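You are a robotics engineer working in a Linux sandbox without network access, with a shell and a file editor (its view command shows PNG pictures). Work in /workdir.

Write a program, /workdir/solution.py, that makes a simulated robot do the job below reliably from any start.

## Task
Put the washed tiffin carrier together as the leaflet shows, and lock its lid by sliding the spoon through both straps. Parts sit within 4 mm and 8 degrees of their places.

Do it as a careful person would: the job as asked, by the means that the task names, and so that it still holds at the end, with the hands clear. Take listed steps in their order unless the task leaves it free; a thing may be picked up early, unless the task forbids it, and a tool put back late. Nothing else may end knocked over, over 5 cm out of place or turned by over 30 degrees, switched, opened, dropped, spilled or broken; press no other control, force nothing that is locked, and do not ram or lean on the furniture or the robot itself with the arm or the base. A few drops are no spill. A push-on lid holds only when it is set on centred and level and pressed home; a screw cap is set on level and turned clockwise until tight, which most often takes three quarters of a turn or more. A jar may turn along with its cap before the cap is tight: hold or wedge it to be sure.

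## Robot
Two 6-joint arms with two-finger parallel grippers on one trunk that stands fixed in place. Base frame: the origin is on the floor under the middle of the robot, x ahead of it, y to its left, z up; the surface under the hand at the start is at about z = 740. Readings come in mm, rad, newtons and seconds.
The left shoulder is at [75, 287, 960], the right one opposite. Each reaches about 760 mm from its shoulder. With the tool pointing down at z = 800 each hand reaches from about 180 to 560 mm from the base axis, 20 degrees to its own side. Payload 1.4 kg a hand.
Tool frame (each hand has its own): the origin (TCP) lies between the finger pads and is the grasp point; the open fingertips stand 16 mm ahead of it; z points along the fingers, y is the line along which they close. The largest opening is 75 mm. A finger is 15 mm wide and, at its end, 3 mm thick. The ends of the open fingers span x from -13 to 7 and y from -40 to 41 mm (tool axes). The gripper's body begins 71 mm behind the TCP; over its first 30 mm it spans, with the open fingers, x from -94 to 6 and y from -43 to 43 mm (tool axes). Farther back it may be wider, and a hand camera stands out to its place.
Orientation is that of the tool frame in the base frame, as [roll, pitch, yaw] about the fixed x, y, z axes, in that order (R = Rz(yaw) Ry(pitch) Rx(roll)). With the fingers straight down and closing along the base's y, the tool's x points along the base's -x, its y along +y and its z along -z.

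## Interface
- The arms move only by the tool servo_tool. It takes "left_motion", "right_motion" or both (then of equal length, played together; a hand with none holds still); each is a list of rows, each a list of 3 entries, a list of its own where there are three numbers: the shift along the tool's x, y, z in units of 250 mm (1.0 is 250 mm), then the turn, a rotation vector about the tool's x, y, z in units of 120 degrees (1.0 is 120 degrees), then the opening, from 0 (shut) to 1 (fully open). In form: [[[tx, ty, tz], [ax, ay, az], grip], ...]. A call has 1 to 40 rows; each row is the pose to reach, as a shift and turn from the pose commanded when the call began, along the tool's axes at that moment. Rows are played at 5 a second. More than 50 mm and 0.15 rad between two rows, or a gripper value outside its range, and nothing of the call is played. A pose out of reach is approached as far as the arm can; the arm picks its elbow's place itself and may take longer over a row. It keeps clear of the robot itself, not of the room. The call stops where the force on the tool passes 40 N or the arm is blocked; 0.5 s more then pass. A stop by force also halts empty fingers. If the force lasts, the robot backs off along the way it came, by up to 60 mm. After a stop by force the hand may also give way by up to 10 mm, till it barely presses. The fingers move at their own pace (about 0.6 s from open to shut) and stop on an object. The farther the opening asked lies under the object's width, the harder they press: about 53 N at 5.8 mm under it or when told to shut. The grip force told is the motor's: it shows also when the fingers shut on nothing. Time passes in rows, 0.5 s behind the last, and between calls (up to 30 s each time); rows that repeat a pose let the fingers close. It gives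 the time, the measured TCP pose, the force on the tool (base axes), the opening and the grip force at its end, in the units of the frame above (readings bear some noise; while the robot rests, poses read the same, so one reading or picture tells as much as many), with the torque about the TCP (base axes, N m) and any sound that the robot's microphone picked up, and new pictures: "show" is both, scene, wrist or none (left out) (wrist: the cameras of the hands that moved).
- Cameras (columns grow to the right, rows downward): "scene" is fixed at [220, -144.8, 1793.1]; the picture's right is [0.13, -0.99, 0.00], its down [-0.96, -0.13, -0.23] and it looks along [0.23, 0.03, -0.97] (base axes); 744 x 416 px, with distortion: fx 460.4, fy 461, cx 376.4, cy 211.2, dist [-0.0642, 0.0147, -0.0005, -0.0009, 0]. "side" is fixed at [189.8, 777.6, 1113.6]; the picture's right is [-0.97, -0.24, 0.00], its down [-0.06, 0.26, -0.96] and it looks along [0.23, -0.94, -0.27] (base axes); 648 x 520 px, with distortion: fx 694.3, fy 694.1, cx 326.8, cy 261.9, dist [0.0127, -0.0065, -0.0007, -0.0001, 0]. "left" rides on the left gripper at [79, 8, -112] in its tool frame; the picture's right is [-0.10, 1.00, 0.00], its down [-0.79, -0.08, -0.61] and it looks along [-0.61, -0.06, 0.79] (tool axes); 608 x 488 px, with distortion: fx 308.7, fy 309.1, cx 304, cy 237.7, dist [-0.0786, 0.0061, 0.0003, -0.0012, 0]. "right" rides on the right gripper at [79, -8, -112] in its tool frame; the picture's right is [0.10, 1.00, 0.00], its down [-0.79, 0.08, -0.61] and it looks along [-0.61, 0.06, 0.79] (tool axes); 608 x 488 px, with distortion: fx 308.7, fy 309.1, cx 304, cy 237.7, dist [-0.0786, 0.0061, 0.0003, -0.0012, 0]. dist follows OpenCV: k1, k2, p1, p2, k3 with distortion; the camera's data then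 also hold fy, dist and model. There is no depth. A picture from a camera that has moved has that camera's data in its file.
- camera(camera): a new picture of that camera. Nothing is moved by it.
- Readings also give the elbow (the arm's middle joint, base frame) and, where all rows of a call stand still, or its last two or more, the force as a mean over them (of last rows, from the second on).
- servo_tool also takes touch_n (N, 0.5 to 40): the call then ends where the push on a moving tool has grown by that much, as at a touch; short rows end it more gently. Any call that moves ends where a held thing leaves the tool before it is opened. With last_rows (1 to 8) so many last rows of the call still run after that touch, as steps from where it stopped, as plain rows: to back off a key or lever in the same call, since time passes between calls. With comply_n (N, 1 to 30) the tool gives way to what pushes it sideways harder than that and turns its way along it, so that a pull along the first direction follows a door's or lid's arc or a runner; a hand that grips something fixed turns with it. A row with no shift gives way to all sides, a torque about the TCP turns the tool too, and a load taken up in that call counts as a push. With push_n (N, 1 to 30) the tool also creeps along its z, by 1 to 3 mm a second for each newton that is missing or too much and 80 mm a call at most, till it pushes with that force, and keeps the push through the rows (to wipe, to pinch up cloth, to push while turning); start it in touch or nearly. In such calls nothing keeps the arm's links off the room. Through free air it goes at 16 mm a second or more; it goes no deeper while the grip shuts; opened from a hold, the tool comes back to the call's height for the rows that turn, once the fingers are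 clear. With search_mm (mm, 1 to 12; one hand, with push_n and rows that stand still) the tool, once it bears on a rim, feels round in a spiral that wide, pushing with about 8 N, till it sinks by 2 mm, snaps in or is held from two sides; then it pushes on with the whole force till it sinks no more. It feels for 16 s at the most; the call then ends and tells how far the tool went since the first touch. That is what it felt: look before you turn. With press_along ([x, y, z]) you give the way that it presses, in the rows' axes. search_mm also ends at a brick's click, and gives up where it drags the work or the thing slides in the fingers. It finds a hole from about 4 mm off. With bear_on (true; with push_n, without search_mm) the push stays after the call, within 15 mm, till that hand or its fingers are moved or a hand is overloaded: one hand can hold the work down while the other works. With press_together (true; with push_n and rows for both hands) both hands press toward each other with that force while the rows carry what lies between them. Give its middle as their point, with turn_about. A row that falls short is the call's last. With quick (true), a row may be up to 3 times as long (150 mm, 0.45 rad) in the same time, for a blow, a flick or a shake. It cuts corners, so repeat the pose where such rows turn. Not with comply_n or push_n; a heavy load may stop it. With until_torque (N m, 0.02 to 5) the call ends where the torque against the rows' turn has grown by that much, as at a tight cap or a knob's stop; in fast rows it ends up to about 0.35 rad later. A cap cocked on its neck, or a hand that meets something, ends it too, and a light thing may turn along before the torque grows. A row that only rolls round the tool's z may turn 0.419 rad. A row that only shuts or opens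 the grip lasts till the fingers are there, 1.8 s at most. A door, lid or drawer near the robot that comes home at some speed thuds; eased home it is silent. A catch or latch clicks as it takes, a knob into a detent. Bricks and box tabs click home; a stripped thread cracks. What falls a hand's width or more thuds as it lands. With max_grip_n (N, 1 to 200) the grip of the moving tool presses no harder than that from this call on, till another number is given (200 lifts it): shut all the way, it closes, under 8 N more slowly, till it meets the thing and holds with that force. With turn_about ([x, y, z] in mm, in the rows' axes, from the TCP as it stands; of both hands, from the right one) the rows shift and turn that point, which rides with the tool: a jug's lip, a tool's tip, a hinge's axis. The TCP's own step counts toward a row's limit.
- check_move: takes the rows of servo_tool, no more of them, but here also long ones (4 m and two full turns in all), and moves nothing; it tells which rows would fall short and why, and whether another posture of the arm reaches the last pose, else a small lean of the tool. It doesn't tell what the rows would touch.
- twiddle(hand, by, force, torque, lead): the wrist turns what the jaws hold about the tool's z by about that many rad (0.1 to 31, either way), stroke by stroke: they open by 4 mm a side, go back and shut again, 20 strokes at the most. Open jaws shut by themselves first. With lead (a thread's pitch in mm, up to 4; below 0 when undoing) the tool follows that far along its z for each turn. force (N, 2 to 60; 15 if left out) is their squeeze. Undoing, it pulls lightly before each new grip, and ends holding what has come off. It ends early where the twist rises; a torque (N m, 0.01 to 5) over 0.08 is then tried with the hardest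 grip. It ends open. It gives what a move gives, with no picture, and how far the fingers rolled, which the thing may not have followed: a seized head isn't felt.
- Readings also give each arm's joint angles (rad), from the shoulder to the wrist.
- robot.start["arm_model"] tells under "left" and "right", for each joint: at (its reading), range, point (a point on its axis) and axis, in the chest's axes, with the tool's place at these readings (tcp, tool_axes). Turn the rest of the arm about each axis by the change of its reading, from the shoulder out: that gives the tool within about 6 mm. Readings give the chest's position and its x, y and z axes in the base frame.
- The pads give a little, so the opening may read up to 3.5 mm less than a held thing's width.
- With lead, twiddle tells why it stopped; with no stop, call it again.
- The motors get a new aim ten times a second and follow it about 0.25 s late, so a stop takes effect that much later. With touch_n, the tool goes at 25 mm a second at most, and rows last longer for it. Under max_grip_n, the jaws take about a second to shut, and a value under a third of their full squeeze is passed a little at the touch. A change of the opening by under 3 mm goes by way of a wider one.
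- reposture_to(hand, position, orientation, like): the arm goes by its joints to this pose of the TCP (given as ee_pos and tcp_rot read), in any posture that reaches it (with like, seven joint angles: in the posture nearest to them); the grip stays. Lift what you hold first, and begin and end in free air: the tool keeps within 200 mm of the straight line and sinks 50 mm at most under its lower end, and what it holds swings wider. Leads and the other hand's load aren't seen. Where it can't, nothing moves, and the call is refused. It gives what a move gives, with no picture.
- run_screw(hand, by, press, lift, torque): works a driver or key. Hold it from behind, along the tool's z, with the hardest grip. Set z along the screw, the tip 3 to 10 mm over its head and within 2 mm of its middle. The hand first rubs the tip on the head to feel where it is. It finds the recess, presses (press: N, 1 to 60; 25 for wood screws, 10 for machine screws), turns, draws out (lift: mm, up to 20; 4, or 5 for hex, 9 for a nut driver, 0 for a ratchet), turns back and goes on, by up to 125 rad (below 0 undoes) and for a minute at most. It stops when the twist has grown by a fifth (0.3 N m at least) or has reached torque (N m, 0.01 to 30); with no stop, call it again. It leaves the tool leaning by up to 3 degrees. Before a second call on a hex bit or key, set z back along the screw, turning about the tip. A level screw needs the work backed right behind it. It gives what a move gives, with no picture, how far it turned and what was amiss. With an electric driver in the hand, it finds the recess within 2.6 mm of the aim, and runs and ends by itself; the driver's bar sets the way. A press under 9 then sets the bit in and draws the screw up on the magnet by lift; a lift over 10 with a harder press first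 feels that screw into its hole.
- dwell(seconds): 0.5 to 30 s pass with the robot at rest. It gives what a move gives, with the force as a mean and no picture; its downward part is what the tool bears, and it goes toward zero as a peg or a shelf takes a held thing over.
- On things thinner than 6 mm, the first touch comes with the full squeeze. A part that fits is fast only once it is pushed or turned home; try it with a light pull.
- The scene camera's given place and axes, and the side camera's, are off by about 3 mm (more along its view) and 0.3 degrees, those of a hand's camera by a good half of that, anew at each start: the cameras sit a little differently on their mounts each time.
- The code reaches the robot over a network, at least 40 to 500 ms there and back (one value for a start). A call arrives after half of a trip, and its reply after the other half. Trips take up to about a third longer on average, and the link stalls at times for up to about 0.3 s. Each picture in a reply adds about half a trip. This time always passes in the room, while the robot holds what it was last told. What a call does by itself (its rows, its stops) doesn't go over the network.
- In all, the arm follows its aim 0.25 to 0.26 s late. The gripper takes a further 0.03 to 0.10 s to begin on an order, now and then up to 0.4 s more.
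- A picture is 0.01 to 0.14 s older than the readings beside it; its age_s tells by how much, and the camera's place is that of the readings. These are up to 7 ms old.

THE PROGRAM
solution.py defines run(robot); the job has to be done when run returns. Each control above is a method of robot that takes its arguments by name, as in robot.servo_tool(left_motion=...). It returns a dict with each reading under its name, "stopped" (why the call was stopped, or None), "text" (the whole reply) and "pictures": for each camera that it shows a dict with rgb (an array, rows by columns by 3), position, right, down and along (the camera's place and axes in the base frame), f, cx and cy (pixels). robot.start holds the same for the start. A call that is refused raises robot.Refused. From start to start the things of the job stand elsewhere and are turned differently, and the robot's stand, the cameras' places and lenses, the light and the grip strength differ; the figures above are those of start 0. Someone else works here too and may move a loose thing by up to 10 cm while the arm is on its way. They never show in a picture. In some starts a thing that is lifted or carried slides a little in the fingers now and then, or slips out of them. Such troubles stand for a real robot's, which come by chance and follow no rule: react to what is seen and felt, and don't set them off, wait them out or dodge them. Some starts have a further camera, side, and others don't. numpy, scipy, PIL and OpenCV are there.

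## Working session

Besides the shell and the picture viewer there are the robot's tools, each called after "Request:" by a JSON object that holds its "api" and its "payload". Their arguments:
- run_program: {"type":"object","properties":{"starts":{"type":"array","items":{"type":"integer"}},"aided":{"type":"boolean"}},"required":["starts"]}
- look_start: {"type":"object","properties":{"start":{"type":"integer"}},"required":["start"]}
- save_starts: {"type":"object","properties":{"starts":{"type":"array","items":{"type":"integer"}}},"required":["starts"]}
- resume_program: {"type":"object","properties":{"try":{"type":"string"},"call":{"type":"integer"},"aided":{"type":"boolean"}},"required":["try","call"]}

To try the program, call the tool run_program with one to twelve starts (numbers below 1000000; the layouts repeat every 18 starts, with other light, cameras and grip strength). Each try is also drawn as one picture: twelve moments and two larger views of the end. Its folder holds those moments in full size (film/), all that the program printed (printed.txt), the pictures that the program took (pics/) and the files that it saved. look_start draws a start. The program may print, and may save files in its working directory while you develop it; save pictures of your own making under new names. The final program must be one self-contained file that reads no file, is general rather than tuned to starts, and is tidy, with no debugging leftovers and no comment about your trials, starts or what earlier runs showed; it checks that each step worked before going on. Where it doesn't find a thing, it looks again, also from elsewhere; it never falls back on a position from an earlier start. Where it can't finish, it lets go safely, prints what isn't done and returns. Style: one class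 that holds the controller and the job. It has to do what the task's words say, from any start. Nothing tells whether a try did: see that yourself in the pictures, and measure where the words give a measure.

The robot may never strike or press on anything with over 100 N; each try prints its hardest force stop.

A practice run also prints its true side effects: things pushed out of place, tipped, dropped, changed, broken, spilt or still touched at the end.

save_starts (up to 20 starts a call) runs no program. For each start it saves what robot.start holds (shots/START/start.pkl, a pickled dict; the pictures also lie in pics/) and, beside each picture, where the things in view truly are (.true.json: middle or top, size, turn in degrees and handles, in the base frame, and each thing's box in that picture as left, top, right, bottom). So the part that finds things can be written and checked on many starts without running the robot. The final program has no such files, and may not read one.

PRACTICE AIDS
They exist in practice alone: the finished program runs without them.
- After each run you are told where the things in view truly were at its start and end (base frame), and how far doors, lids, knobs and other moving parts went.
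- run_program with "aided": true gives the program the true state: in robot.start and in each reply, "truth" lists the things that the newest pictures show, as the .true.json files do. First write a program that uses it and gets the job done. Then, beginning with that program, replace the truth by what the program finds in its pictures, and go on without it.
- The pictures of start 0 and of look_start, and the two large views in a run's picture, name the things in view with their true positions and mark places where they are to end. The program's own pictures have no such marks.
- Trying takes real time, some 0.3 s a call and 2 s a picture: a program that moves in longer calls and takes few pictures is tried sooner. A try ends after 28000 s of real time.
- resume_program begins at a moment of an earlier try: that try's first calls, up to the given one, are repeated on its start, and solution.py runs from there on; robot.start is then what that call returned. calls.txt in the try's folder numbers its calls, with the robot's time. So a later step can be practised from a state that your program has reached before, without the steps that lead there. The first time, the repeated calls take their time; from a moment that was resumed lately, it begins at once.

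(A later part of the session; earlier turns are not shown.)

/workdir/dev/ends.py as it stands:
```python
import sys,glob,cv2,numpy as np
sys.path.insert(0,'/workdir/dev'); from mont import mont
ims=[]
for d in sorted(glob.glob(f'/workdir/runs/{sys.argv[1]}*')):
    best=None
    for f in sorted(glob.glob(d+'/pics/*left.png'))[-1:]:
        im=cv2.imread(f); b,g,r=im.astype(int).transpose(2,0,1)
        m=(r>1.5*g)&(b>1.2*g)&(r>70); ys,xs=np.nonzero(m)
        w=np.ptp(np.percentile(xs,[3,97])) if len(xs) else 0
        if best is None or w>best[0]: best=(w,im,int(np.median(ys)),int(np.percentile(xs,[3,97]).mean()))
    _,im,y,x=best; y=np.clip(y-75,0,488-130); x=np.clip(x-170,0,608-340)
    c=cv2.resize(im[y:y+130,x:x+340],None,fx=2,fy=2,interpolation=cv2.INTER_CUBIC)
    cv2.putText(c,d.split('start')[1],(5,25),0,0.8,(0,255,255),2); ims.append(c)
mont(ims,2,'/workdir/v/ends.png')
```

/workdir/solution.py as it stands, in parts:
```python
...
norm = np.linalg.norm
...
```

View /workdir/v/a.png

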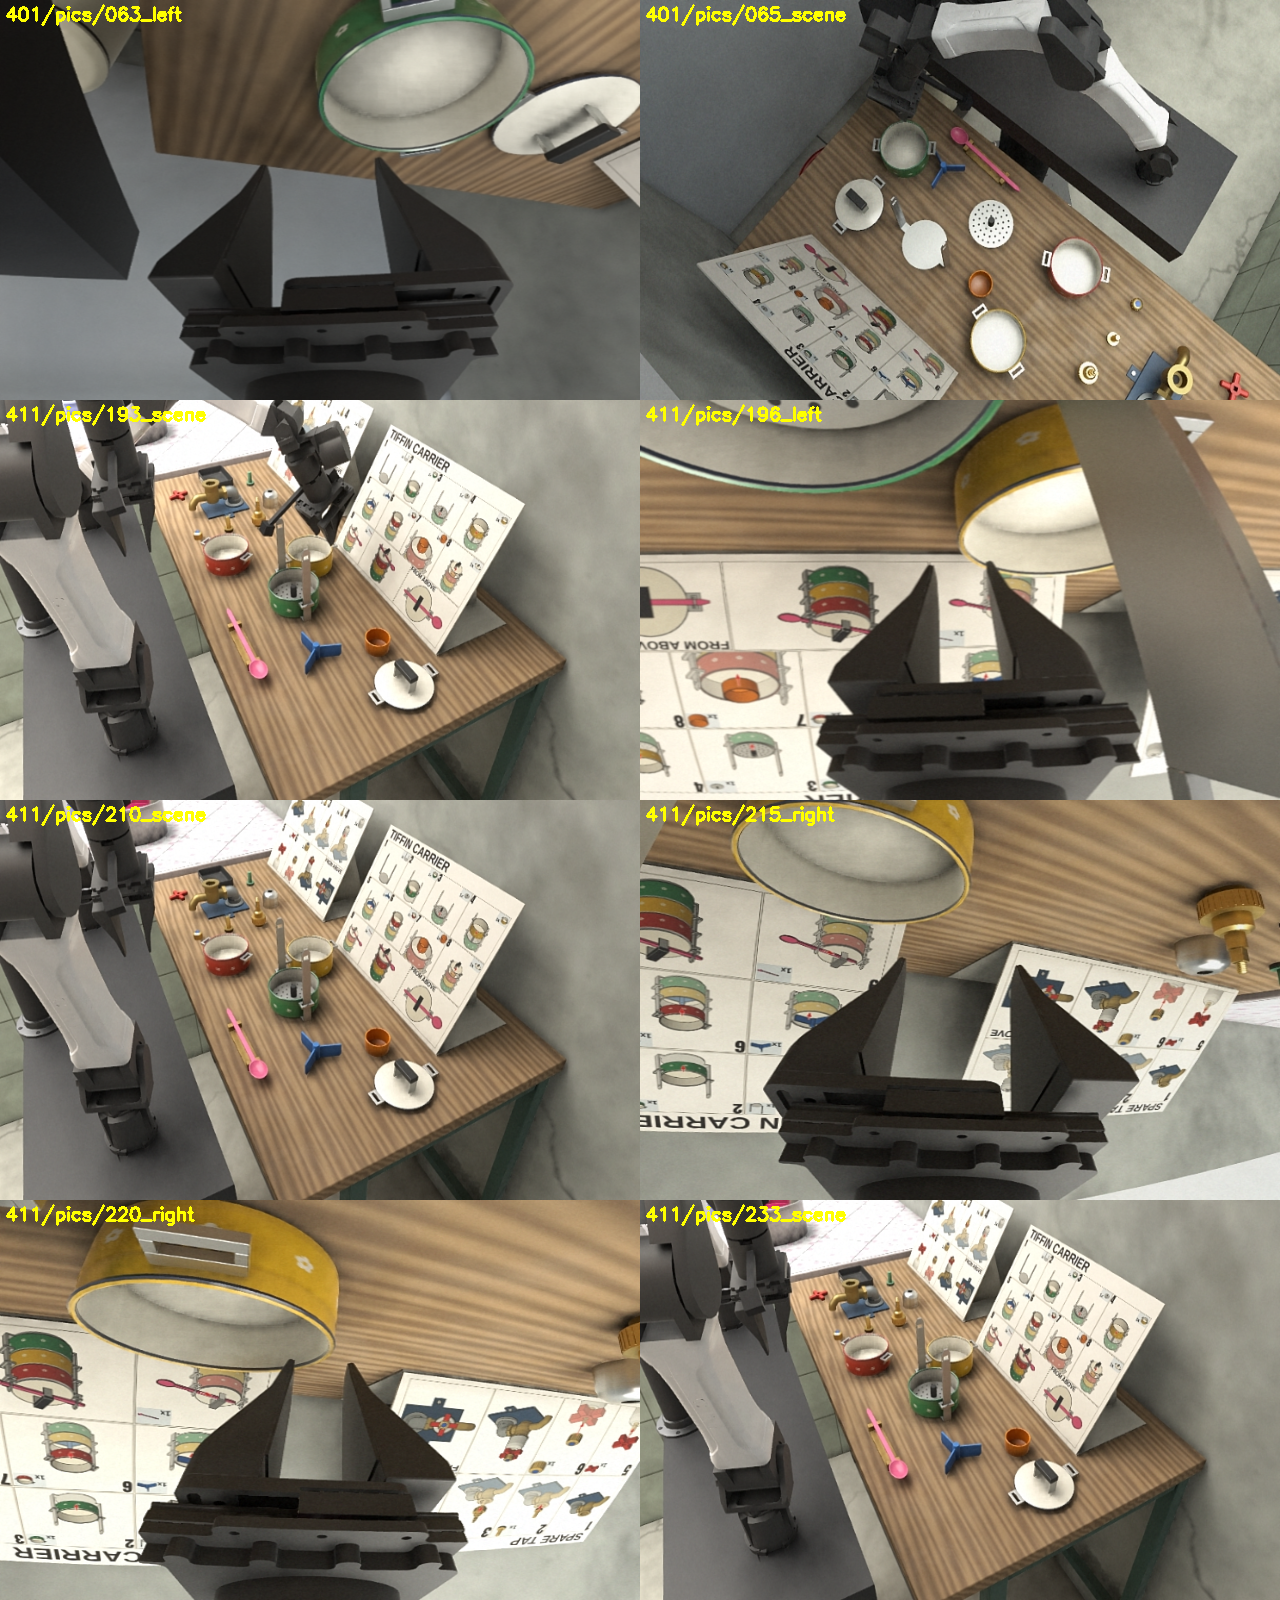

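Request:
{"api": "run_program", "payload": {"starts": [412,413,414,415,416,417,5003,17021,84210,250777,611432,903118]}}

```text
start 412: the program ran to its end; ended at 984 s after 443 calls; force stops 0; side effects: none; picture: runs/058_start412/film.png
truly, at the start (base frame, mm): tiffin frame middle [539.0, -25.0, 820.0], turned -155.0 degrees; green tin middle [315.0, -289.0, 763.0], turned 2.0 degrees; yellow tin middle [516.0, 203.0, 763.0], turned 171.0 degrees; red tin middle [324.0, 177.0, 763.0], turned 29.0 degrees; rice rack middle [378.0, 17.0, 755.0], turned -81.0 degrees; divider middle [362.0, -152.0, 755.0], turned 171.0 degrees; sauce cup middle [468.0, -169.0, 754.0], turned -104.0 degrees; tiffin lid middle [524.0, -286.0, 762.0], turned 7.0 degrees; long spoon middle [275.0, -47.0, 757.0], turned -88.0 degrees; spoon rest middle [275.0, -44.0, 748.0], turned -88.0 degrees; thumb nut middle [306.0, 380.0, 748.0], turned -90.0 degrees; new washer middle [391.0, 375.0, 759.0], turned -90.0 degrees; knurled headgear middle [476.0, 365.0, 778.0], turned -90.0 degrees; tiffin leaflet middle [735.0, -50.0, 873.0], turned -90.0 degrees; bell cover middle [546.0, 450.0, 760.0], turned -90.0 degrees
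truly, at the end (base frame, mm): tiffin frame middle [425.0, -21.0, 820.0], turned -90.0 degrees; green tin middle [424.0, -20.0, 767.0], turned 91.0 degrees; yellow tin middle [425.0, -20.0, 809.0], turned 90.0 degrees; red tin middle [425.0, -20.0, 851.0], turned -90.0 degrees; rice rack middle [424.0, -22.0, 766.0], turned -175.0 degrees; divider middle [424.0, -31.0, 808.0], turned -90.0 degrees; sauce cup middle [424.0, -21.0, 849.0], turned -139.0 degrees; tiffin lid middle [426.0, -20.0, 890.0], turned -90.0 degrees; long spoon middle [426.0, -41.0, 881.0], turned -90.0 degrees; spoon rest middle [275.0, -44.0, 748.0], turned -88.0 degrees; thumb nut middle [306.0, 380.0, 748.0], turned -90.0 degrees; cross handle middle [311.0, 625.0, 746.0], turned -75.0 degrees; new washer middle [391.0, 375.0, 759.0], turned -90.0 degrees
Trying again: the left hand did not get there: stopped in row 10 (left hand): the held thing left the tool; the commanded pose is now the measured one.

start 413: the program ran to its end; ended at 865 s after 392 calls; force stops 0; side effects: none; picture: runs/058_start413/film.png
truly, at the start (base frame, mm): tiffin frame middle [536.0, -49.0, 820.0], turned -3.0 degrees; green tin middle [321.0, -362.0, 763.0], turned -43.0 degrees; yellow tin middle [541.0, 125.0, 763.0], turned 82.0 degrees; red tin middle [346.0, 188.0, 763.0], turned 131.0 degrees; rice rack middle [396.0, -4.0, 755.0], turned -89.0 degrees; divider middle [376.0, -181.0, 755.0], turned 82.0 degrees; sauce cup middle [532.0, -145.0, 754.0], turned -92.0 degrees; tiffin lid middle [523.0, -327.0, 762.0], turned 1.0 degrees; long spoon middle [273.0, -34.0, 757.0], turned -89.0 degrees; spoon rest middle [273.0, -30.0, 748.0], turned -89.0 degrees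; thumb nut middle [306.0, 330.0, 748.0], turned -90.0 degrees; new washer middle [391.0, 325.0, 759.0], turned -90.0 degrees; knurled headgear middle [476.0, 315.0, 778.0], turned -90.0 degrees; bell cover middle [546.0, 400.0, 760.0], turned -90.0 degrees
truly, at the end (base frame, mm): tiffin frame middle [423.0, -18.0, 820.0], turned -90.0 degrees; green tin middle [423.0, -18.0, 767.0], turned 91.0 degrees; yellow tin middle [423.0, -19.0, 809.0], turned 91.0 degrees; red tin middle [424.0, -18.0, 851.0], turned 91.0 degrees; rice rack middle [423.0, -19.0, 766.0], turned 177.0 degrees; divider middle [433.0, -13.0, 808.0], turned 31.0 degrees; sauce cup middle [423.0, -19.0, 849.0], turned -106.0 degrees; tiffin lid middle [422.0, -19.0, 890.0], turned -89.0 degrees; long spoon middle [423.0, -39.0, 881.0], turned -90.0 degrees; spoon rest middle [273.0, -30.0, 748.0], turned -89.0 degrees; cross handle middle [311.0, 575.0, 746.0], turned -75.0 degrees; thumb nut middle [306.0, 330.0, 748.0], turned -90.0 degrees; new washer middle [391.0, 325.0, 759.0], turned -90.0 degrees

start 414: the program ran to its end; ended at 759 s after 386 calls; force stops 0; side effects: none; picture: runs/058_start414/film.png
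truly, at the start (base frame, mm): tiffin frame middle [544.0, -24.0, 820.0], turned 166.0 degrees; green tin middle [330.0, -329.0, 763.0], turned -8.0 degrees; yellow tin middle [508.0, 186.0, 763.0], turned 142.0 degrees; red tin middle [327.0, 101.0, 763.0], turned 86.0 degrees; rice rack middle [385.0, -51.0, 755.0], turned -166.0 degrees; divider middle [371.0, -184.0, 755.0], turned -19.0 degrees; sauce cup middle [512.0, -215.0, 754.0], turned 177.0 degrees; tiffin lid middle [532.0, -333.0, 762.0], turned 4.0 degrees; long spoon middle [277.0, -135.0, 757.0], turned -87.0 degrees; spoon rest middle [277.0, -132.0, 748.0], turned -87.0 degrees; thumb nut middle [306.0, 330.0, 748.0], turned -90.0 degrees; new washer middle [391.0, 325.0, 759.0], turned -90.0 degrees; knurled headgear middle [476.0, 315.0, 778.0], turned -90.0 degrees
truly, at the end (base frame, mm): tiffin frame middle [423.0, -14.0, 820.0], turned 90.0 degrees; green tin middle [423.0, -14.0, 767.0], turned 90.0 degrees; yellow tin middle [423.0, -12.0, 809.0], turned 90.0 degrees; red tin middle [422.0, -13.0, 851.0], turned 90.0 degrees; rice rack middle [422.0, -15.0, 766.0], turned 103.0 degrees; divider middle [424.0, -24.0, 808.0], turned -90.0 degrees; sauce cup middle [423.0, -13.0, 849.0], turned 87.0 degrees; tiffin lid middle [424.0, -13.0, 890.0], turned 90.0 degrees; long spoon middle [422.0, -36.0, 881.0], turned -90.0 degrees; spoon rest middle [277.0, -132.0, 748.0], turned -87.0 degrees; cross handle middle [311.0, 575.0, 746.0], turned -75.0 degrees; thumb nut middle [306.0, 330.0, 748.0], turned -90.0 degrees; new washer middle [391.0, 325.0, 759.0], turned -90.0 degrees

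start 415: the program ran to its end; ended at 820 s after 395 calls; force stops 0; side effects: none; picture: runs/058_start415/film.png
truly, at the start (base frame, mm): tiffin frame middle [596.0, 61.0, 820.0], turned -161.0 degrees; green tin middle [393.0, -206.0, 763.0], turned -178.0 degrees; yellow tin middle [587.0, 261.0, 763.0], turned -19.0 degrees; red tin middle [398.0, 324.0, 763.0], turned -161.0 degrees; rice rack middle [432.0, 152.0, 755.0], turned -96.0 degrees; divider middle [437.0, 1.0, 755.0], turned 151.0 degrees; sauce cup middle [536.0, -61.0, 754.0], turned -100.0 degrees; tiffin lid middle [554.0, -198.0, 762.0], turned -1.0 degrees; long spoon middle [326.0, 32.0, 757.0], turned -93.0 degrees; thumb nut middle [356.0, 480.0, 748.0], turned -90.0 degrees; new washer middle [441.0, 475.0, 759.0], turned -90.0 degrees; cross handle middle [361.0, 725.0, 746.0], turned -75.0 degrees; knurled headgear middle [526.0, 465.0, 778.0], turned -90.0 degrees; bell cover middle [596.0, 550.0, 760.0], turned -90.0 degrees; scrap tray middle [491.0, 765.0, 753.0], turned -88.0 degrees
truly, at the end (base frame, mm): tiffin frame middle [451.0, 4.0, 820.0], turned -90.0 degrees; green tin middle [452.0, 5.0, 767.0], turned -90.0 degrees; yellow tin middle [451.0, 4.0, 809.0], turned -90.0 degrees; red tin middle [450.0, 4.0, 851.0], turned 90.0 degrees; rice rack middle [451.0, 4.0, 766.0], turned 173.0 degrees; divider middle [442.0, 10.0, 808.0], turned 150.0 degrees; sauce cup middle [449.0, 4.0, 849.0], turned -143.0 degrees; tiffin lid middle [452.0, 3.0, 890.0], turned -90.0 degrees; long spoon middle [450.0, -18.0, 881.0], turned -90.0 degrees; thumb nut middle [356.0, 480.0, 748.0], turned -90.0 degrees; spoon rest middle [326.0, 35.0, 748.0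], turned -93.0 degrees; new washer middle [441.0, 475.0, 759.0], turned -90.0 degrees; cross handle middle [361.0, 725.0, 746.0], turned -75.0 degrees

start 416: the program ran to its end; ended at 804 s after 421 calls; force stops 0; side effects: none; picture: runs/058_start416/film.png
truly, at the start (base frame, mm): tiffin frame middle [582.0, 67.0, 820.0], turned -72.0 degrees; green tin middle [389.0, -184.0, 763.0], turned -5.0 degrees; yellow tin middle [556.0, 299.0, 763.0], turned -97.0 degrees; red tin middle [374.0, 301.0, 763.0], turned -153.0 degrees; rice rack middle [437.0, 124.0, 755.0], turned -82.0 degrees; divider middle [443.0, -52.0, 755.0], turned -17.0 degrees; sauce cup middle [630.0, -73.0, 754.0], turned 52.0 degrees; tiffin lid middle [580.0, -222.0, 762.0], turned 158.0 degrees; long spoon middle [335.0, 33.0, 757.0], turned -83.0 degrees; spoon rest middle [335.0, 36.0, 748.0], turned -83.0 degrees; thumb nut middle [356.0, 480.0, 748.0], turned -90.0 degrees; new washer middle [441.0, 475.0, 759.0], turned -90.0 degrees
truly, at the end (base frame, mm): tiffin frame middle [475.0, -19.0, 820.0], turned -90.0 degrees; green tin middle [474.0, -18.0, 767.0], turned 90.0 degrees; yellow tin middle [475.0, -19.0, 809.0], turned -90.0 degrees; red tin middle [474.0, -18.0, 851.0], turned 90.0 degrees; rice rack middle [475.0, -19.0, 766.0], turned -99.0 degrees; divider middle [485.0, -15.0, 808.0], turned 30.0 degrees; sauce cup middle [476.0, -19.0, 849.0], turned 38.0 degrees; tiffin lid middle [475.0, -20.0, 890.0], turned 90.0 degrees; long spoon middle [474.0, -41.0, 881.0], turned -90.0 degrees; thumb nut middle [356.0, 480.0, 748.0], turned -90.0 degrees; spoon rest middle [335.0, 36.0, 748.0], turned -83.0 degrees; new washer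 middle [441.0, 475.0, 759.0], turned -90.0 degrees; cross handle middle [361.0, 725.0, 746.0], turned -75.0 degrees
Trying again: the right hand did not get there: stopped in row 10 (right hand): the held thing left the tool; the commanded pose is now the measured one.

start 417: the program ran to its end; ended at 839 s after 402 calls; force stops 0; side effects: none; picture: runs/058_start417/film.png
truly, at the start (base frame, mm): tiffin frame middle [593.0, -86.0, 820.0], turned -100.0 degrees; green tin middle [402.0, -342.0, 763.0], turned -1.0 degrees; yellow tin middle [529.0, 114.0, 763.0], turned 89.0 degrees; red tin middle [372.0, 167.0, 763.0], turned -178.0 degrees; rice rack middle [437.0, -55.0, 755.0], turned -98.0 degrees; divider middle [439.0, -199.0, 755.0], turned -33.0 degrees; sauce cup middle [544.0, -229.0, 754.0], turned -168.0 degrees; tiffin lid middle [571.0, -332.0, 762.0], turned -1.0 degrees; long spoon middle [338.0, -122.0, 757.0], turned -90.0 degrees; spoon rest middle [338.0, -118.0, 748.0], turned -90.0 degrees; thumb nut middle [356.0, 330.0, 748.0], turned -90.0 degrees; new washer middle [441.0, 325.0, 759.0], turned -90.0 degrees; knurled headgear middle [526.0, 315.0, 778.0], turned -90.0 degrees
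truly, at the end (base frame, mm): tiffin frame middle [425.0, -22.0, 820.0], turned -89.0 degrees; green tin middle [425.0, -22.0, 767.0], turned 91.0 degrees; yellow tin middle [426.0, -23.0, 809.0], turned 91.0 degrees; red tin middle [425.0, -21.0, 851.0], turned 91.0 degrees; rice rack middle [426.0, -20.0, 766.0], turned 169.0 degrees; divider middle [425.0, -33.0, 808.0], turned -90.0 degrees; sauce cup middle [425.0, -22.0, 849.0], turned 84.0 degrees; tiffin lid middle [424.0, -23.0, 890.0], turned 91.0 degrees; long spoon middle [425.0, -43.0, 881.0], turned -89.0 degrees; spoon rest middle [338.0, -118.0, 748.0], turned -90.0 degrees; cross handle middle [361.0, 575.0, 746.0], turned -75.0 degrees; thumb nut middle [356.0, 330.0, 748.0], turned -90.0 degrees

start 5003: the program ran to its end; ended at 897 s after 446 calls; force stops 0; side effects: none; picture: runs/058_start5003/film.png
truly, at the start (base frame, mm): tiffin frame middle [536.0, -49.0, 820.0], turned -3.0 degrees; green tin middle [321.0, -362.0, 763.0], turned -43.0 degrees; yellow tin middle [541.0, 125.0, 763.0], turned 82.0 degrees; red tin middle [346.0, 188.0, 763.0], turned 131.0 degrees; rice rack middle [396.0, -4.0, 755.0], turned -89.0 degrees; divider middle [376.0, -181.0, 755.0], turned 82.0 degrees; sauce cup middle [532.0, -145.0, 754.0], turned -92.0 degrees; tiffin lid middle [523.0, -327.0, 762.0], turned 1.0 degrees; long spoon middle [273.0, -34.0, 757.0], turned -89.0 degrees; spoon rest middle [273.0, -30.0, 748.0], turned -89.0 degrees; thumb nut middle [306.0, 330.0, 748.0], turned -90.0 degrees; new washer middle [391.0, 325.0, 759.0], turned -90.0 degrees; knurled headgear middle [476.0, 315.0, 778.0], turned -90.0 degrees; bell cover middle [546.0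, 400.0, 760.0], turned -90.0 degrees
truly, at the end (base frame, mm): tiffin frame middle [423.0, -12.0, 820.0], turned -89.0 degrees; green tin middle [422.0, -12.0, 767.0], turned 91.0 degrees; yellow tin middle [424.0, -12.0, 809.0], turned 91.0 degrees; red tin middle [423.0, -11.0, 851.0], turned 91.0 degrees; rice rack middle [423.0, -12.0, 766.0], turned 177.0 degrees; divider middle [434.0, -6.0, 808.0], turned 31.0 degrees; sauce cup middle [423.0, -12.0, 849.0], turned -126.0 degrees; tiffin lid middle [424.0, -12.0, 890.0], turned -90.0 degrees; long spoon middle [424.0, -33.0, 881.0], turned -90.0 degrees; spoon rest middle [273.0, -30.0, 748.0], turned -89.0 degrees; cross handle middle [311.0, 575.0, 746.0], turned -75.0 degrees; thumb nut middle [306.0, 330.0, 748.0], turned -90.0 degrees; new washer middle [391.0, 325.0, 759.0], turned -90.0 degrees
Trying again: the frame has gone.
Trying again: the right hand does not reach.

start 17021: the program ran to its end; ended at 778 s after 416 calls; force stops 0; side effects: none; picture: runs/058_start17021/film.png
truly, at the start (base frame, mm): tiffin frame middle [533.0, 20.0, 820.0], turned 153.0 degrees; green tin middle [335.0, -244.0, 763.0], turned -3.0 degrees; yellow tin middle [519.0, 207.0, 763.0], turned -6.0 degrees; red tin middle [321.0, 196.0, 763.0], turned -65.0 degrees; rice rack middle [369.0, 28.0, 755.0], turned -89.0 degrees; divider middle [379.0, -92.0, 755.0], turned 171.0 degrees; sauce cup middle [576.0, -173.0, 754.0], turned 62.0 degrees; tiffin lid middle [536.0, -300.0, 762.0], turned 1.0 degrees; long spoon middle [269.0, -46.0, 757.0], turned -90.0 degrees; spoon rest middle [269.0, -43.0, 748.0], turned -90.0 degrees; thumb nut middle [306.0, 380.0, 748.0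], turned -90.0 degrees; new washer middle [391.0, 375.0, 759.0], turned -90.0 degrees; knurled headgear middle [476.0, 365.0, 778.0], turned -90.0 degrees; bell cover middle [546.0, 450.0, 760.0], turned -90.0 degrees; tiffin leaflet middle [735.0, -50.0, 873.0], turned -90.0 degrees
truly, at the end (base frame, mm): tiffin frame middle [424.0, -22.0, 820.0], turned 90.0 degrees; green tin middle [425.0, -23.0, 767.0], turned 90.0 degrees; yellow tin middle [425.0, -23.0, 809.0], turned -90.0 degrees; red tin middle [426.0, -22.0, 851.0], turned -90.0 degrees; rice rack middle [425.0, -24.0, 766.0], turned -118.0 degrees; divider middle [415.0, -18.0, 808.0], turned 149.0 degrees; sauce cup middle [425.0, -22.0, 849.0], turned 1.0 degrees; tiffin lid middle [425.0, -22.0, 890.0], turned -90.0 degrees; long spoon middle [423.0, -44.0, 881.0], turned -90.0 degrees; spoon rest middle [269.0, -43.0, 748.0], turned -90.0 degrees; thumb nut middle [306.0, 380.0, 748.0], turned -90.0 degrees; cross handle middle [311.0, 625.0, 746.0], turned -75.0 degrees; new washer middle [391.0, 375.0, 759.0], turned -90.0 degrees

start 84210: the program ran to its end; ended at 829 s after 422 calls; force stops 0; side effects: none; picture: runs/058_start84210/film.png
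truly, at the start (base frame, mm): tiffin frame middle [533.0, -137.0, 820.0], turned -95.0 degrees; green tin middle [328.0, -411.0, 763.0], turned -174.0 degrees; yellow tin middle [497.0, 85.0, 763.0], turned 87.0 degrees; red tin middle [327.0, 118.0, 763.0], turned -110.0 degrees; rice rack middle [387.0, -85.0, 755.0], turned -88.0 degrees; divider middle [394.0, -244.0, 755.0], turned -41.0 degrees; sauce cup middle [552.0, -268.0, 754.0], turned -43.0 degrees; tiffin lid middle [523.0, -388.0, 762.0], turned 7.0 degrees; long spoon middle [287.0, -148.0, 757.0], turned -93.0 degrees; spoon rest middle [287.0, -145.0, 748.0], turned -93.0 degrees; thumb nut middle [306.0, 280.0, 748.0], turned -90.0 degrees; new washer middle [391.0, 275.0, 759.0], turned -90.0 degrees; knurled headgear middle [476.0, 265.0, 778.0], turned -90.0 degrees; tiffin leaflet middle [735.0, -150.0, 873.0], turned -90.0 degrees
truly, at the end (base frame, mm): tiffin frame middle [415.0, -30.0, 820.0], turned -90.0 degrees; green tin middle [414.0, -31.0, 767.0], turned -90.0 degrees; yellow tin middle [415.0, -29.0, 809.0], turned 90.0 degrees; red tin middle [415.0, -30.0, 851.0], turned -90.0 degrees; rice rack middle [414.0, -31.0, 766.0], turned -32.0 degrees; divider middle [415.0, -42.0, 808.0], turned -90.0 degrees; sauce cup middle [416.0, -29.0, 849.0], turned 117.0 degrees; tiffin lid middle [415.0, -31.0, 890.0], turned 90.0 degrees; long spoon middle [416.0, -52.0, 881.0], turned -90.0 degrees; spoon rest middle [287.0, -145.0, 748.0], turned -93.0 degrees; cross handle middle [311.0, 525.0, 746.0], turned -75.0 degrees; thumb nut middle [306.0, 280.0, 748.0], turned -90.0 degrees; scrap tray middle [441.0, 565.0, 753.0], turned -88.0 degrees

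start 250777: the program ran to its end; ended at 900 s after 466 calls; force stops 0; side effects: none; picture: runs/058_start250777/film.png
truly, at the start (base frame, mm): tiffin frame middle [596.0, 61.0, 820.0], turned -161.0 degrees; green tin middle [393.0, -206.0, 763.0], turned -178.0 degrees; yellow tin middle [587.0, 261.0, 763.0], turned -19.0 degrees; red tin middle [398.0, 324.0, 763.0], turned -161.0 degrees; rice rack middle [432.0, 152.0, 755.0], turned -96.0 degrees; divider middle [437.0, 1.0, 755.0], turned 151.0 degrees; sauce cup middle [536.0, -61.0, 754.0], turned -100.0 degrees; tiffin lid middle [554.0, -198.0, 762.0], turned -1.0 degrees; long spoon middle [326.0, 32.0, 757.0], turned -93.0 degrees; spoon rest middle [326.0, 35.0, 748.0], turned -93.0 degrees; thumb nut middle [356.0, 480.0, 748.0], turned -90.0 degrees; new washer middle [441.0, 475.0, 759.0], turned -90.0 degrees; knurled headgear middle [526.0, 465.0, 778.0], turned -90.0 degrees
truly, at the end (base frame, mm): tiffin frame middle [447.0, 1.0, 820.0], turned -90.0 degrees; green tin middle [446.0, 0.0, 767.0], turned -90.0 degrees; yellow tin middle [447.0, 1.0, 809.0], turned -90.0 degrees; red tin middle [446.0, 1.0, 851.0], turned 90.0 degrees; rice rack middle [446.0, 1.0, 766.0], turned 175.0 degrees; divider middle [437.0, 7.0, 808.0], turned 150.0 degrees; sauce cup middle [447.0, 1.0, 849.0], turned 94.0 degrees; tiffin lid middle [446.0, 1.0, 890.0], turned 90.0 degrees; long spoon middle [446.0, -19.0, 881.0], turned -90.0 degrees; thumb nut middle [356.0, 480.0, 748.0], turned -90.0 degrees; spoon rest middle [326.0, 35.0, 748.0], turned -93.0 degrees; new washer middle [441.0, 475.0, 759.0], turned -90.0 degrees; cross handle middle [361.0, 725.0,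 746.0], turned -75.0 degrees
Trying again: the right hand did not get there: stopped in row 11 (right hand): the held thing left the tool; the commanded pose is now the measured one.

start 611432: the program ran to its end; ended at 797 s after 379 calls; force stops 0; side effects: none; picture: runs/058_start611432/film.png
truly, at the start (base frame, mm): tiffin frame middle [567.0, -133.0, 820.0], turned -84.0 degrees; green tin middle [359.0, -391.0, 763.0], turned -154.0 degrees; yellow tin middle [559.0, 84.0, 763.0], turned 76.0 degrees; red tin middle [391.0, 138.0, 763.0], turned 113.0 degrees; rice rack middle [421.0, -101.0, 755.0], turned -91.0 degrees; divider middle [417.0, -238.0, 755.0], turned -36.0 degrees; sauce cup middle [539.0, -304.0, 754.0], turned 130.0 degrees; tiffin lid middle [737.0, -349.0, 762.0], turned -8.0 degrees; long spoon middle [312.0, -132.0, 757.0], turned -92.0 degrees; spoon rest middle [312.0, -129.0, 748.0], turned -92.0 degrees; thumb nut middle [356.0, 280.0, 748.0], turned -90.0 degrees; new washer middle [441.0, 275.0, 759.0], turned -90.0 degrees; knurled headgear middle [526.0, 265.0, 778.0], turned -90.0 degrees
truly, at the end (base frame, mm): tiffin frame middle [422.0, -23.0, 820.0], turned -90.0 degrees; green tin middle [422.0, -23.0, 767.0], turned -90.0 degrees; yellow tin middle [422.0, -24.0, 809.0], turned 90.0 degrees; red tin middle [422.0, -23.0, 851.0], turned 90.0 degrees; rice rack middle [421.0, -23.0, 766.0], turned -177.0 degrees; divider middle [423.0, -34.0, 808.0], turned -90.0 degrees; sauce cup middle [422.0, -23.0, 849.0], turned 53.0 degrees; tiffin lid middle [423.0, -23.0, 890.0], turned 90.0 degrees; long spoon middle [423.0, -45.0, 881.0], turned -90.0 degrees; spoon rest middle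 [312.0, -129.0, 748.0], turned -92.0 degrees; cross handle middle [361.0, 525.0, 746.0], turned -75.0 degrees; thumb nut middle [356.0, 280.0, 748.0], turned -90.0 degrees

start 903118: the program ran to its end; ended at 801 s after 352 calls; force stops 0; side effects: none; picture: runs/058_start903118/film.png
truly, at the start (base frame, mm): tiffin frame middle [487.0, -46.0, 820.0], turned 1.0 degrees; green tin middle [292.0, -336.0, 763.0], turned -93.0 degrees; yellow tin middle [439.0, 198.0, 763.0], turned 87.0 degrees; red tin middle [277.0, 147.0, 763.0], turned -6.0 degrees; rice rack middle [339.0, -50.0, 755.0], turned -88.0 degrees; divider middle [351.0, -189.0, 755.0], turned -148.0 degrees; sauce cup middle [488.0, -183.0, 754.0], turned 21.0 degrees; tiffin lid middle [468.0, -347.0, 762.0], turned -106.0 degrees; long spoon middle [248.0, -126.0, 757.0], turned -88.0 degrees; spoon rest middle [248.0, -123.0, 748.0], turned -88.0 degrees; thumb nut middle [256.0, 330.0, 748.0], turned -90.0 degrees; new washer middle [341.0, 325.0, 759.0], turned -90.0 degrees; knurled headgear middle [426.0, 315.0, 778.0], turned -90.0 degrees
truly, at the end (base frame, mm): tiffin frame middle [468.0, -21.0, 820.0], turned -90.0 degrees; green tin middle [468.0, -21.0, 767.0], turned 90.0 degrees; yellow tin middle [468.0, -19.0, 809.0], turned 90.0 degrees; red tin middle [468.0, -21.0, 851.0], turned -91.0 degrees; rice rack middle [467.0, -20.0, 766.0], turned -178.0 degrees; divider middle [459.0, -13.0, 808.0], turned 149.0 degrees; sauce cup middle [467.0, -21.0, 849.0], turned -39.0 degrees; tiffin lid middle [469.0, -22.0, 890.0], turned -91.0 degrees; long spoon middle [468.0, -42.0, 881.0], turned -91.0 degrees; spoon rest middle [248.0, -123.0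, 748.0], turned -88.0 degrees; cross handle middle [261.0, 575.0, 746.0], turned -75.0 degrees; thumb nut middle [256.0, 330.0, 748.0], turned -90.0 degrees; new washer middle [341.0, 325.0, 759.0], turned -90.0 degrees; scrap tray middle [391.0, 615.0, 753.0], turned -88.0 degrees; knurled headgear middle [426.0, 315.0, 778.0], turned -90.0 degrees
```

```bash
cd /workdir && python3 dev/ends.py 058 && python3 - <<'E'
import numpy as np
# frame, green, yellow, red (x,y,yaw); rack (x,y); divider (x,y,yaw); cup (x,y); lid, spoon (x,y,yaw)
D='''400 467 -19 -90 467 -19 90 467 -19 90 467 -19 -90 467 -19 458 -12 149 466 -19 467 -18 -90 466 -40 -90
401 446 0 -90 445 1 90 446 0 -90 445 0 -90 444 -1 446 -11 -90 446 0 447 -1 -90 446 -21 -90
402 412 -33 -91 413 -34 -90 413 -34 89 412 -33 -90 411 -35 413 -45 -90 412 -34 411 -32 89 412 -55 -91
403 426 2 -89 425 3 -89 427 2 -89 427 2 91 424 3 425 -9 -89 426 3 426 2 91 426 -19 -89
404 427 -22 -89 426 -23 -89 427 -21 91 426 -23 91 426 -21 427 -33 -90 427 -23 427 -22 91 426 -43 -89
405 462 1 90 462 1 90 461 1 -90 462 1 90 461 1 452 8 150 462 3 462 2 90 462 -19 -90
406 425 -19 -90 426 -18 91 425 -20 91 426 -18 91 426 -20 437 -12 31 425 -19 425 -18 91 426 -40 -90
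407 426 -21 90 425 -21 90 426 -20 -89 426 -22 -90 425 -21 417 -14 150 426 -22 426 -21 -89 425 -43 -89
408 421 -20 -90 421 -20 90 421 -19 90 422 -20 -90 422 -20 432 -11 30 421 -19 421 -19 -90 421 -40 -90
409 458 -38 90 457 -39 90 458 -39 90 457 -37 90 457 -40 458 -49 -90 458 -37 458 -38 90 458 -60 -90
410 415 -20 91 416 -19 91 415 -20 -89 415 -19 -89 416 -19 405 -14 151 416 -20 417 -19 91 415 -41 -89
411 430 -24 -90 429 -25 90 430 -25 -90 430 -24 -89 429 -24 430 -36 -89 430 -25 431 -25 -90 431 -45 -90
412 425 -21 -90 424 -20 91 425 -20 90 425 -20 -90 424 -22 424 -31 -90 424 -21 426 -20 -90 426 -41 -90
413 423 -18 -90 423 -18 91 423 -19 91 424 -18 91 423 -19 433 -13 31 423 -19 422 -19 -89 423 -39 -90
414 423 -14 90 423 -14 90 423 -12 90 422 -13 90 422 -15 424 -24 -90 423 -13 424 -13 90 422 -36 -90
415 451 4 -90 452 5 -90 451 4 -90 450 4 90 451 4 442 10 150 449 4 452 3 -90 450 -18 -90
416 475 -19 -90 474 -18 90 475 -19 -90 474 -18 90 475 -19 485 -15 30 476 -19 475 -20 90 474 -41 -90
417 425 -22 -89 425 -22 91 426 -23 91 425 -21 91 426 -20 425 -33 -90 425 -22 424 -23 91 425 -43 -89
5003 423 -12 -89 422 -12 91 424 -12 91 423 -11 91 423 -12 434 -6 31 423 -12 424 -12 -90 424 -33 -90
17021 424 -22 90 425 -23 90 425 -23 -90 426 -22 -90 425 -24 415 -18 149 425 -22 425 -22 -90 423 -44 -90
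84210 415 -30 -90 414 -31 -90 415 -29 90 415 -30 -90 414 -31 415 -42 -90 416 -29 415 -31 90 416 -52 -90
250777 447 1 -90 446 0 -90 447 1 -90 446 1 90 446 1 437 7 150 447 1 446 1 90 446 -19 -90
611432 422 -23 -90 422 -23 -90 422 -24 90 422 -23 90 421 -23 423 -34 -90 422 -23 423 -23 90 423 -45 -90
903118 468 -21 -90 468 -21 90 468 -19 90 468 -21 -91 467 -20 459 -13 149 467 -21 469 -22 -91 468 -42 -91'''
w=lambda a,p:abs((a+p/2)%p-p/2); u=lambda a:np.array([np.cos(np.radians(a)),np.sin(np.radians(a))])
M=A=0
for l in D.split('\n'):
    v=list(map(float,l.split())); s=v.pop(0); v=np.array(v); f=v[:2]
    P=[v[3:5],v[6:8],v[9:11],v[12:14],v[14:16]-11.7*u(v[16]),v[17:19],v[19:21],v[22:24]-21*u(v[24])]
    m=max(np.linalg.norm(p-f) for p in P); a=max([w(v[k]-v[2],180) for k in (5,8,11,21,24)]+[w(v[16]-v[24],120)])
    M=max(M,m);A=max(A,a); print(int(s),int(s)%18,round(m,1),a,end=' | ')
print('\nworst',M,A)
E
cmp solution.py runs/058_start412/solution.py && cmp solution.py runs/057_start400/solution.py && echo same file
```

```text
400 4 1.4 1.0 | 401 5 2.2 0.0 | 402 6 2.2 1.0 | 403 7 2.2 0.0 | 404 8 1.4 1.0 | 405 9 2.0 0.0 | 406 10 2.2 1.0 | 407 11 1.7 1.0 | 408 12 3.3 0.0 | 409 13 2.2 0.0 | 410 14 2.2 0.0 | 411 15 1.4 1.0 | 412 16 2.0 1.0 | 413 17 1.4 1.0 | 414 0 2.0 0.0 | 415 1 2.0 0.0 | 416 2 1.9 0.0 | 417 3 2.2 1.0 | 5003 17 1.0 1.0 | 17021 11 2.3 1.0 | 84210 6 1.4 0.0 | 250777 1 1.4 0.0 | 611432 8 1.4 0.0 | 903118 4 2.2 1.0 | 
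worst 3.2672711956440827 1.0
same file
```

View /workdir/v/ends.png

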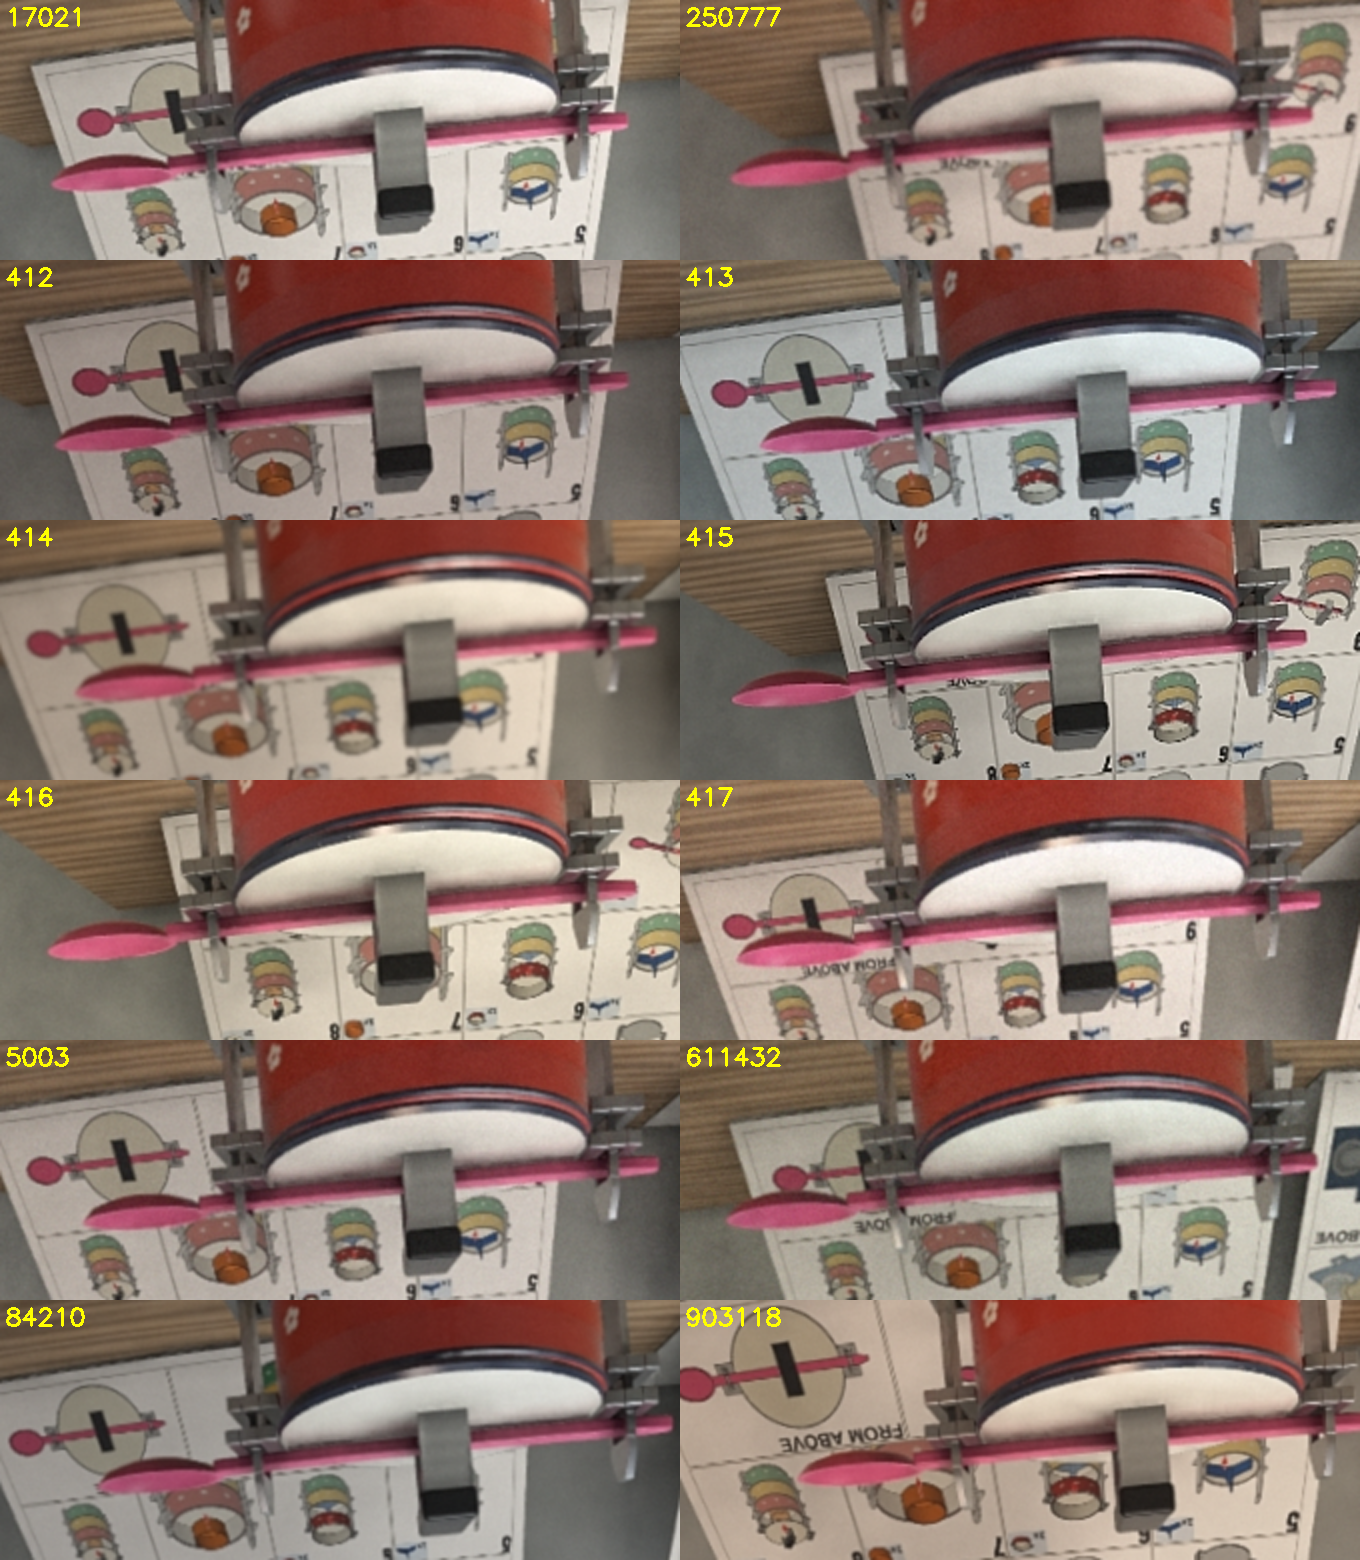

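```bash
cd /workdir && python3 - <<'E'
import ast,re,collections
s=open('solution.py').read(); t=ast.parse(s)
words=collections.Counter(re.findall(r'[A-Za-z_]\w*',s))
defs=[n.name for n in ast.walk(t) if isinstance(n,(ast.FunctionDef,ast.ClassDef))]+[x.id for n in t.body if isinstance(n,ast.Assign) for tg in n.targets for x in ast.walk(tg) if isinstance(x,ast.Name)]
print('unused:',[d for d in defs if words[d]<2]); print('classes:',[n.name for n in ast.walk(t) if isinstance(n,ast.ClassDef)])
E
grep -n -i -E "debug|trial|truth|earlier run|start ?[0-9]|TODO|\bopen\(|imwrite|imread|np\.load" solution.py; md5sum solution.py dev/final_v2.py; cat runs/05[78]*/printed.txt | sort | uniq -c | cut -c1-150
```

```text
unused: ['__init__']
classes: ['TiffinPacker']
faaf161642ea0ea273d2ca49312ccc27  solution.py
faaf161642ea0ea273d2ca49312ccc27  dev/final_v2.py
      1 Trying again: the fingers do not get round the yellow.
      1 Trying again: the frame has gone.
      2 Trying again: the left hand did not get there: stopped in row 10 (left hand): the held thing left the tool; the commanded pose is now the meas
      1 Trying again: the left hand did not get there: the robot is in its own way.
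      1 Trying again: the right hand did not get there: stopped in row 10 (right hand): the held thing left the tool; the commanded pose is now the me
      1 Trying again: the right hand did not get there: stopped in row 11 (right hand): the held thing left the tool; the commanded pose is now the me
      1 Trying again: the right hand does not reach.
```

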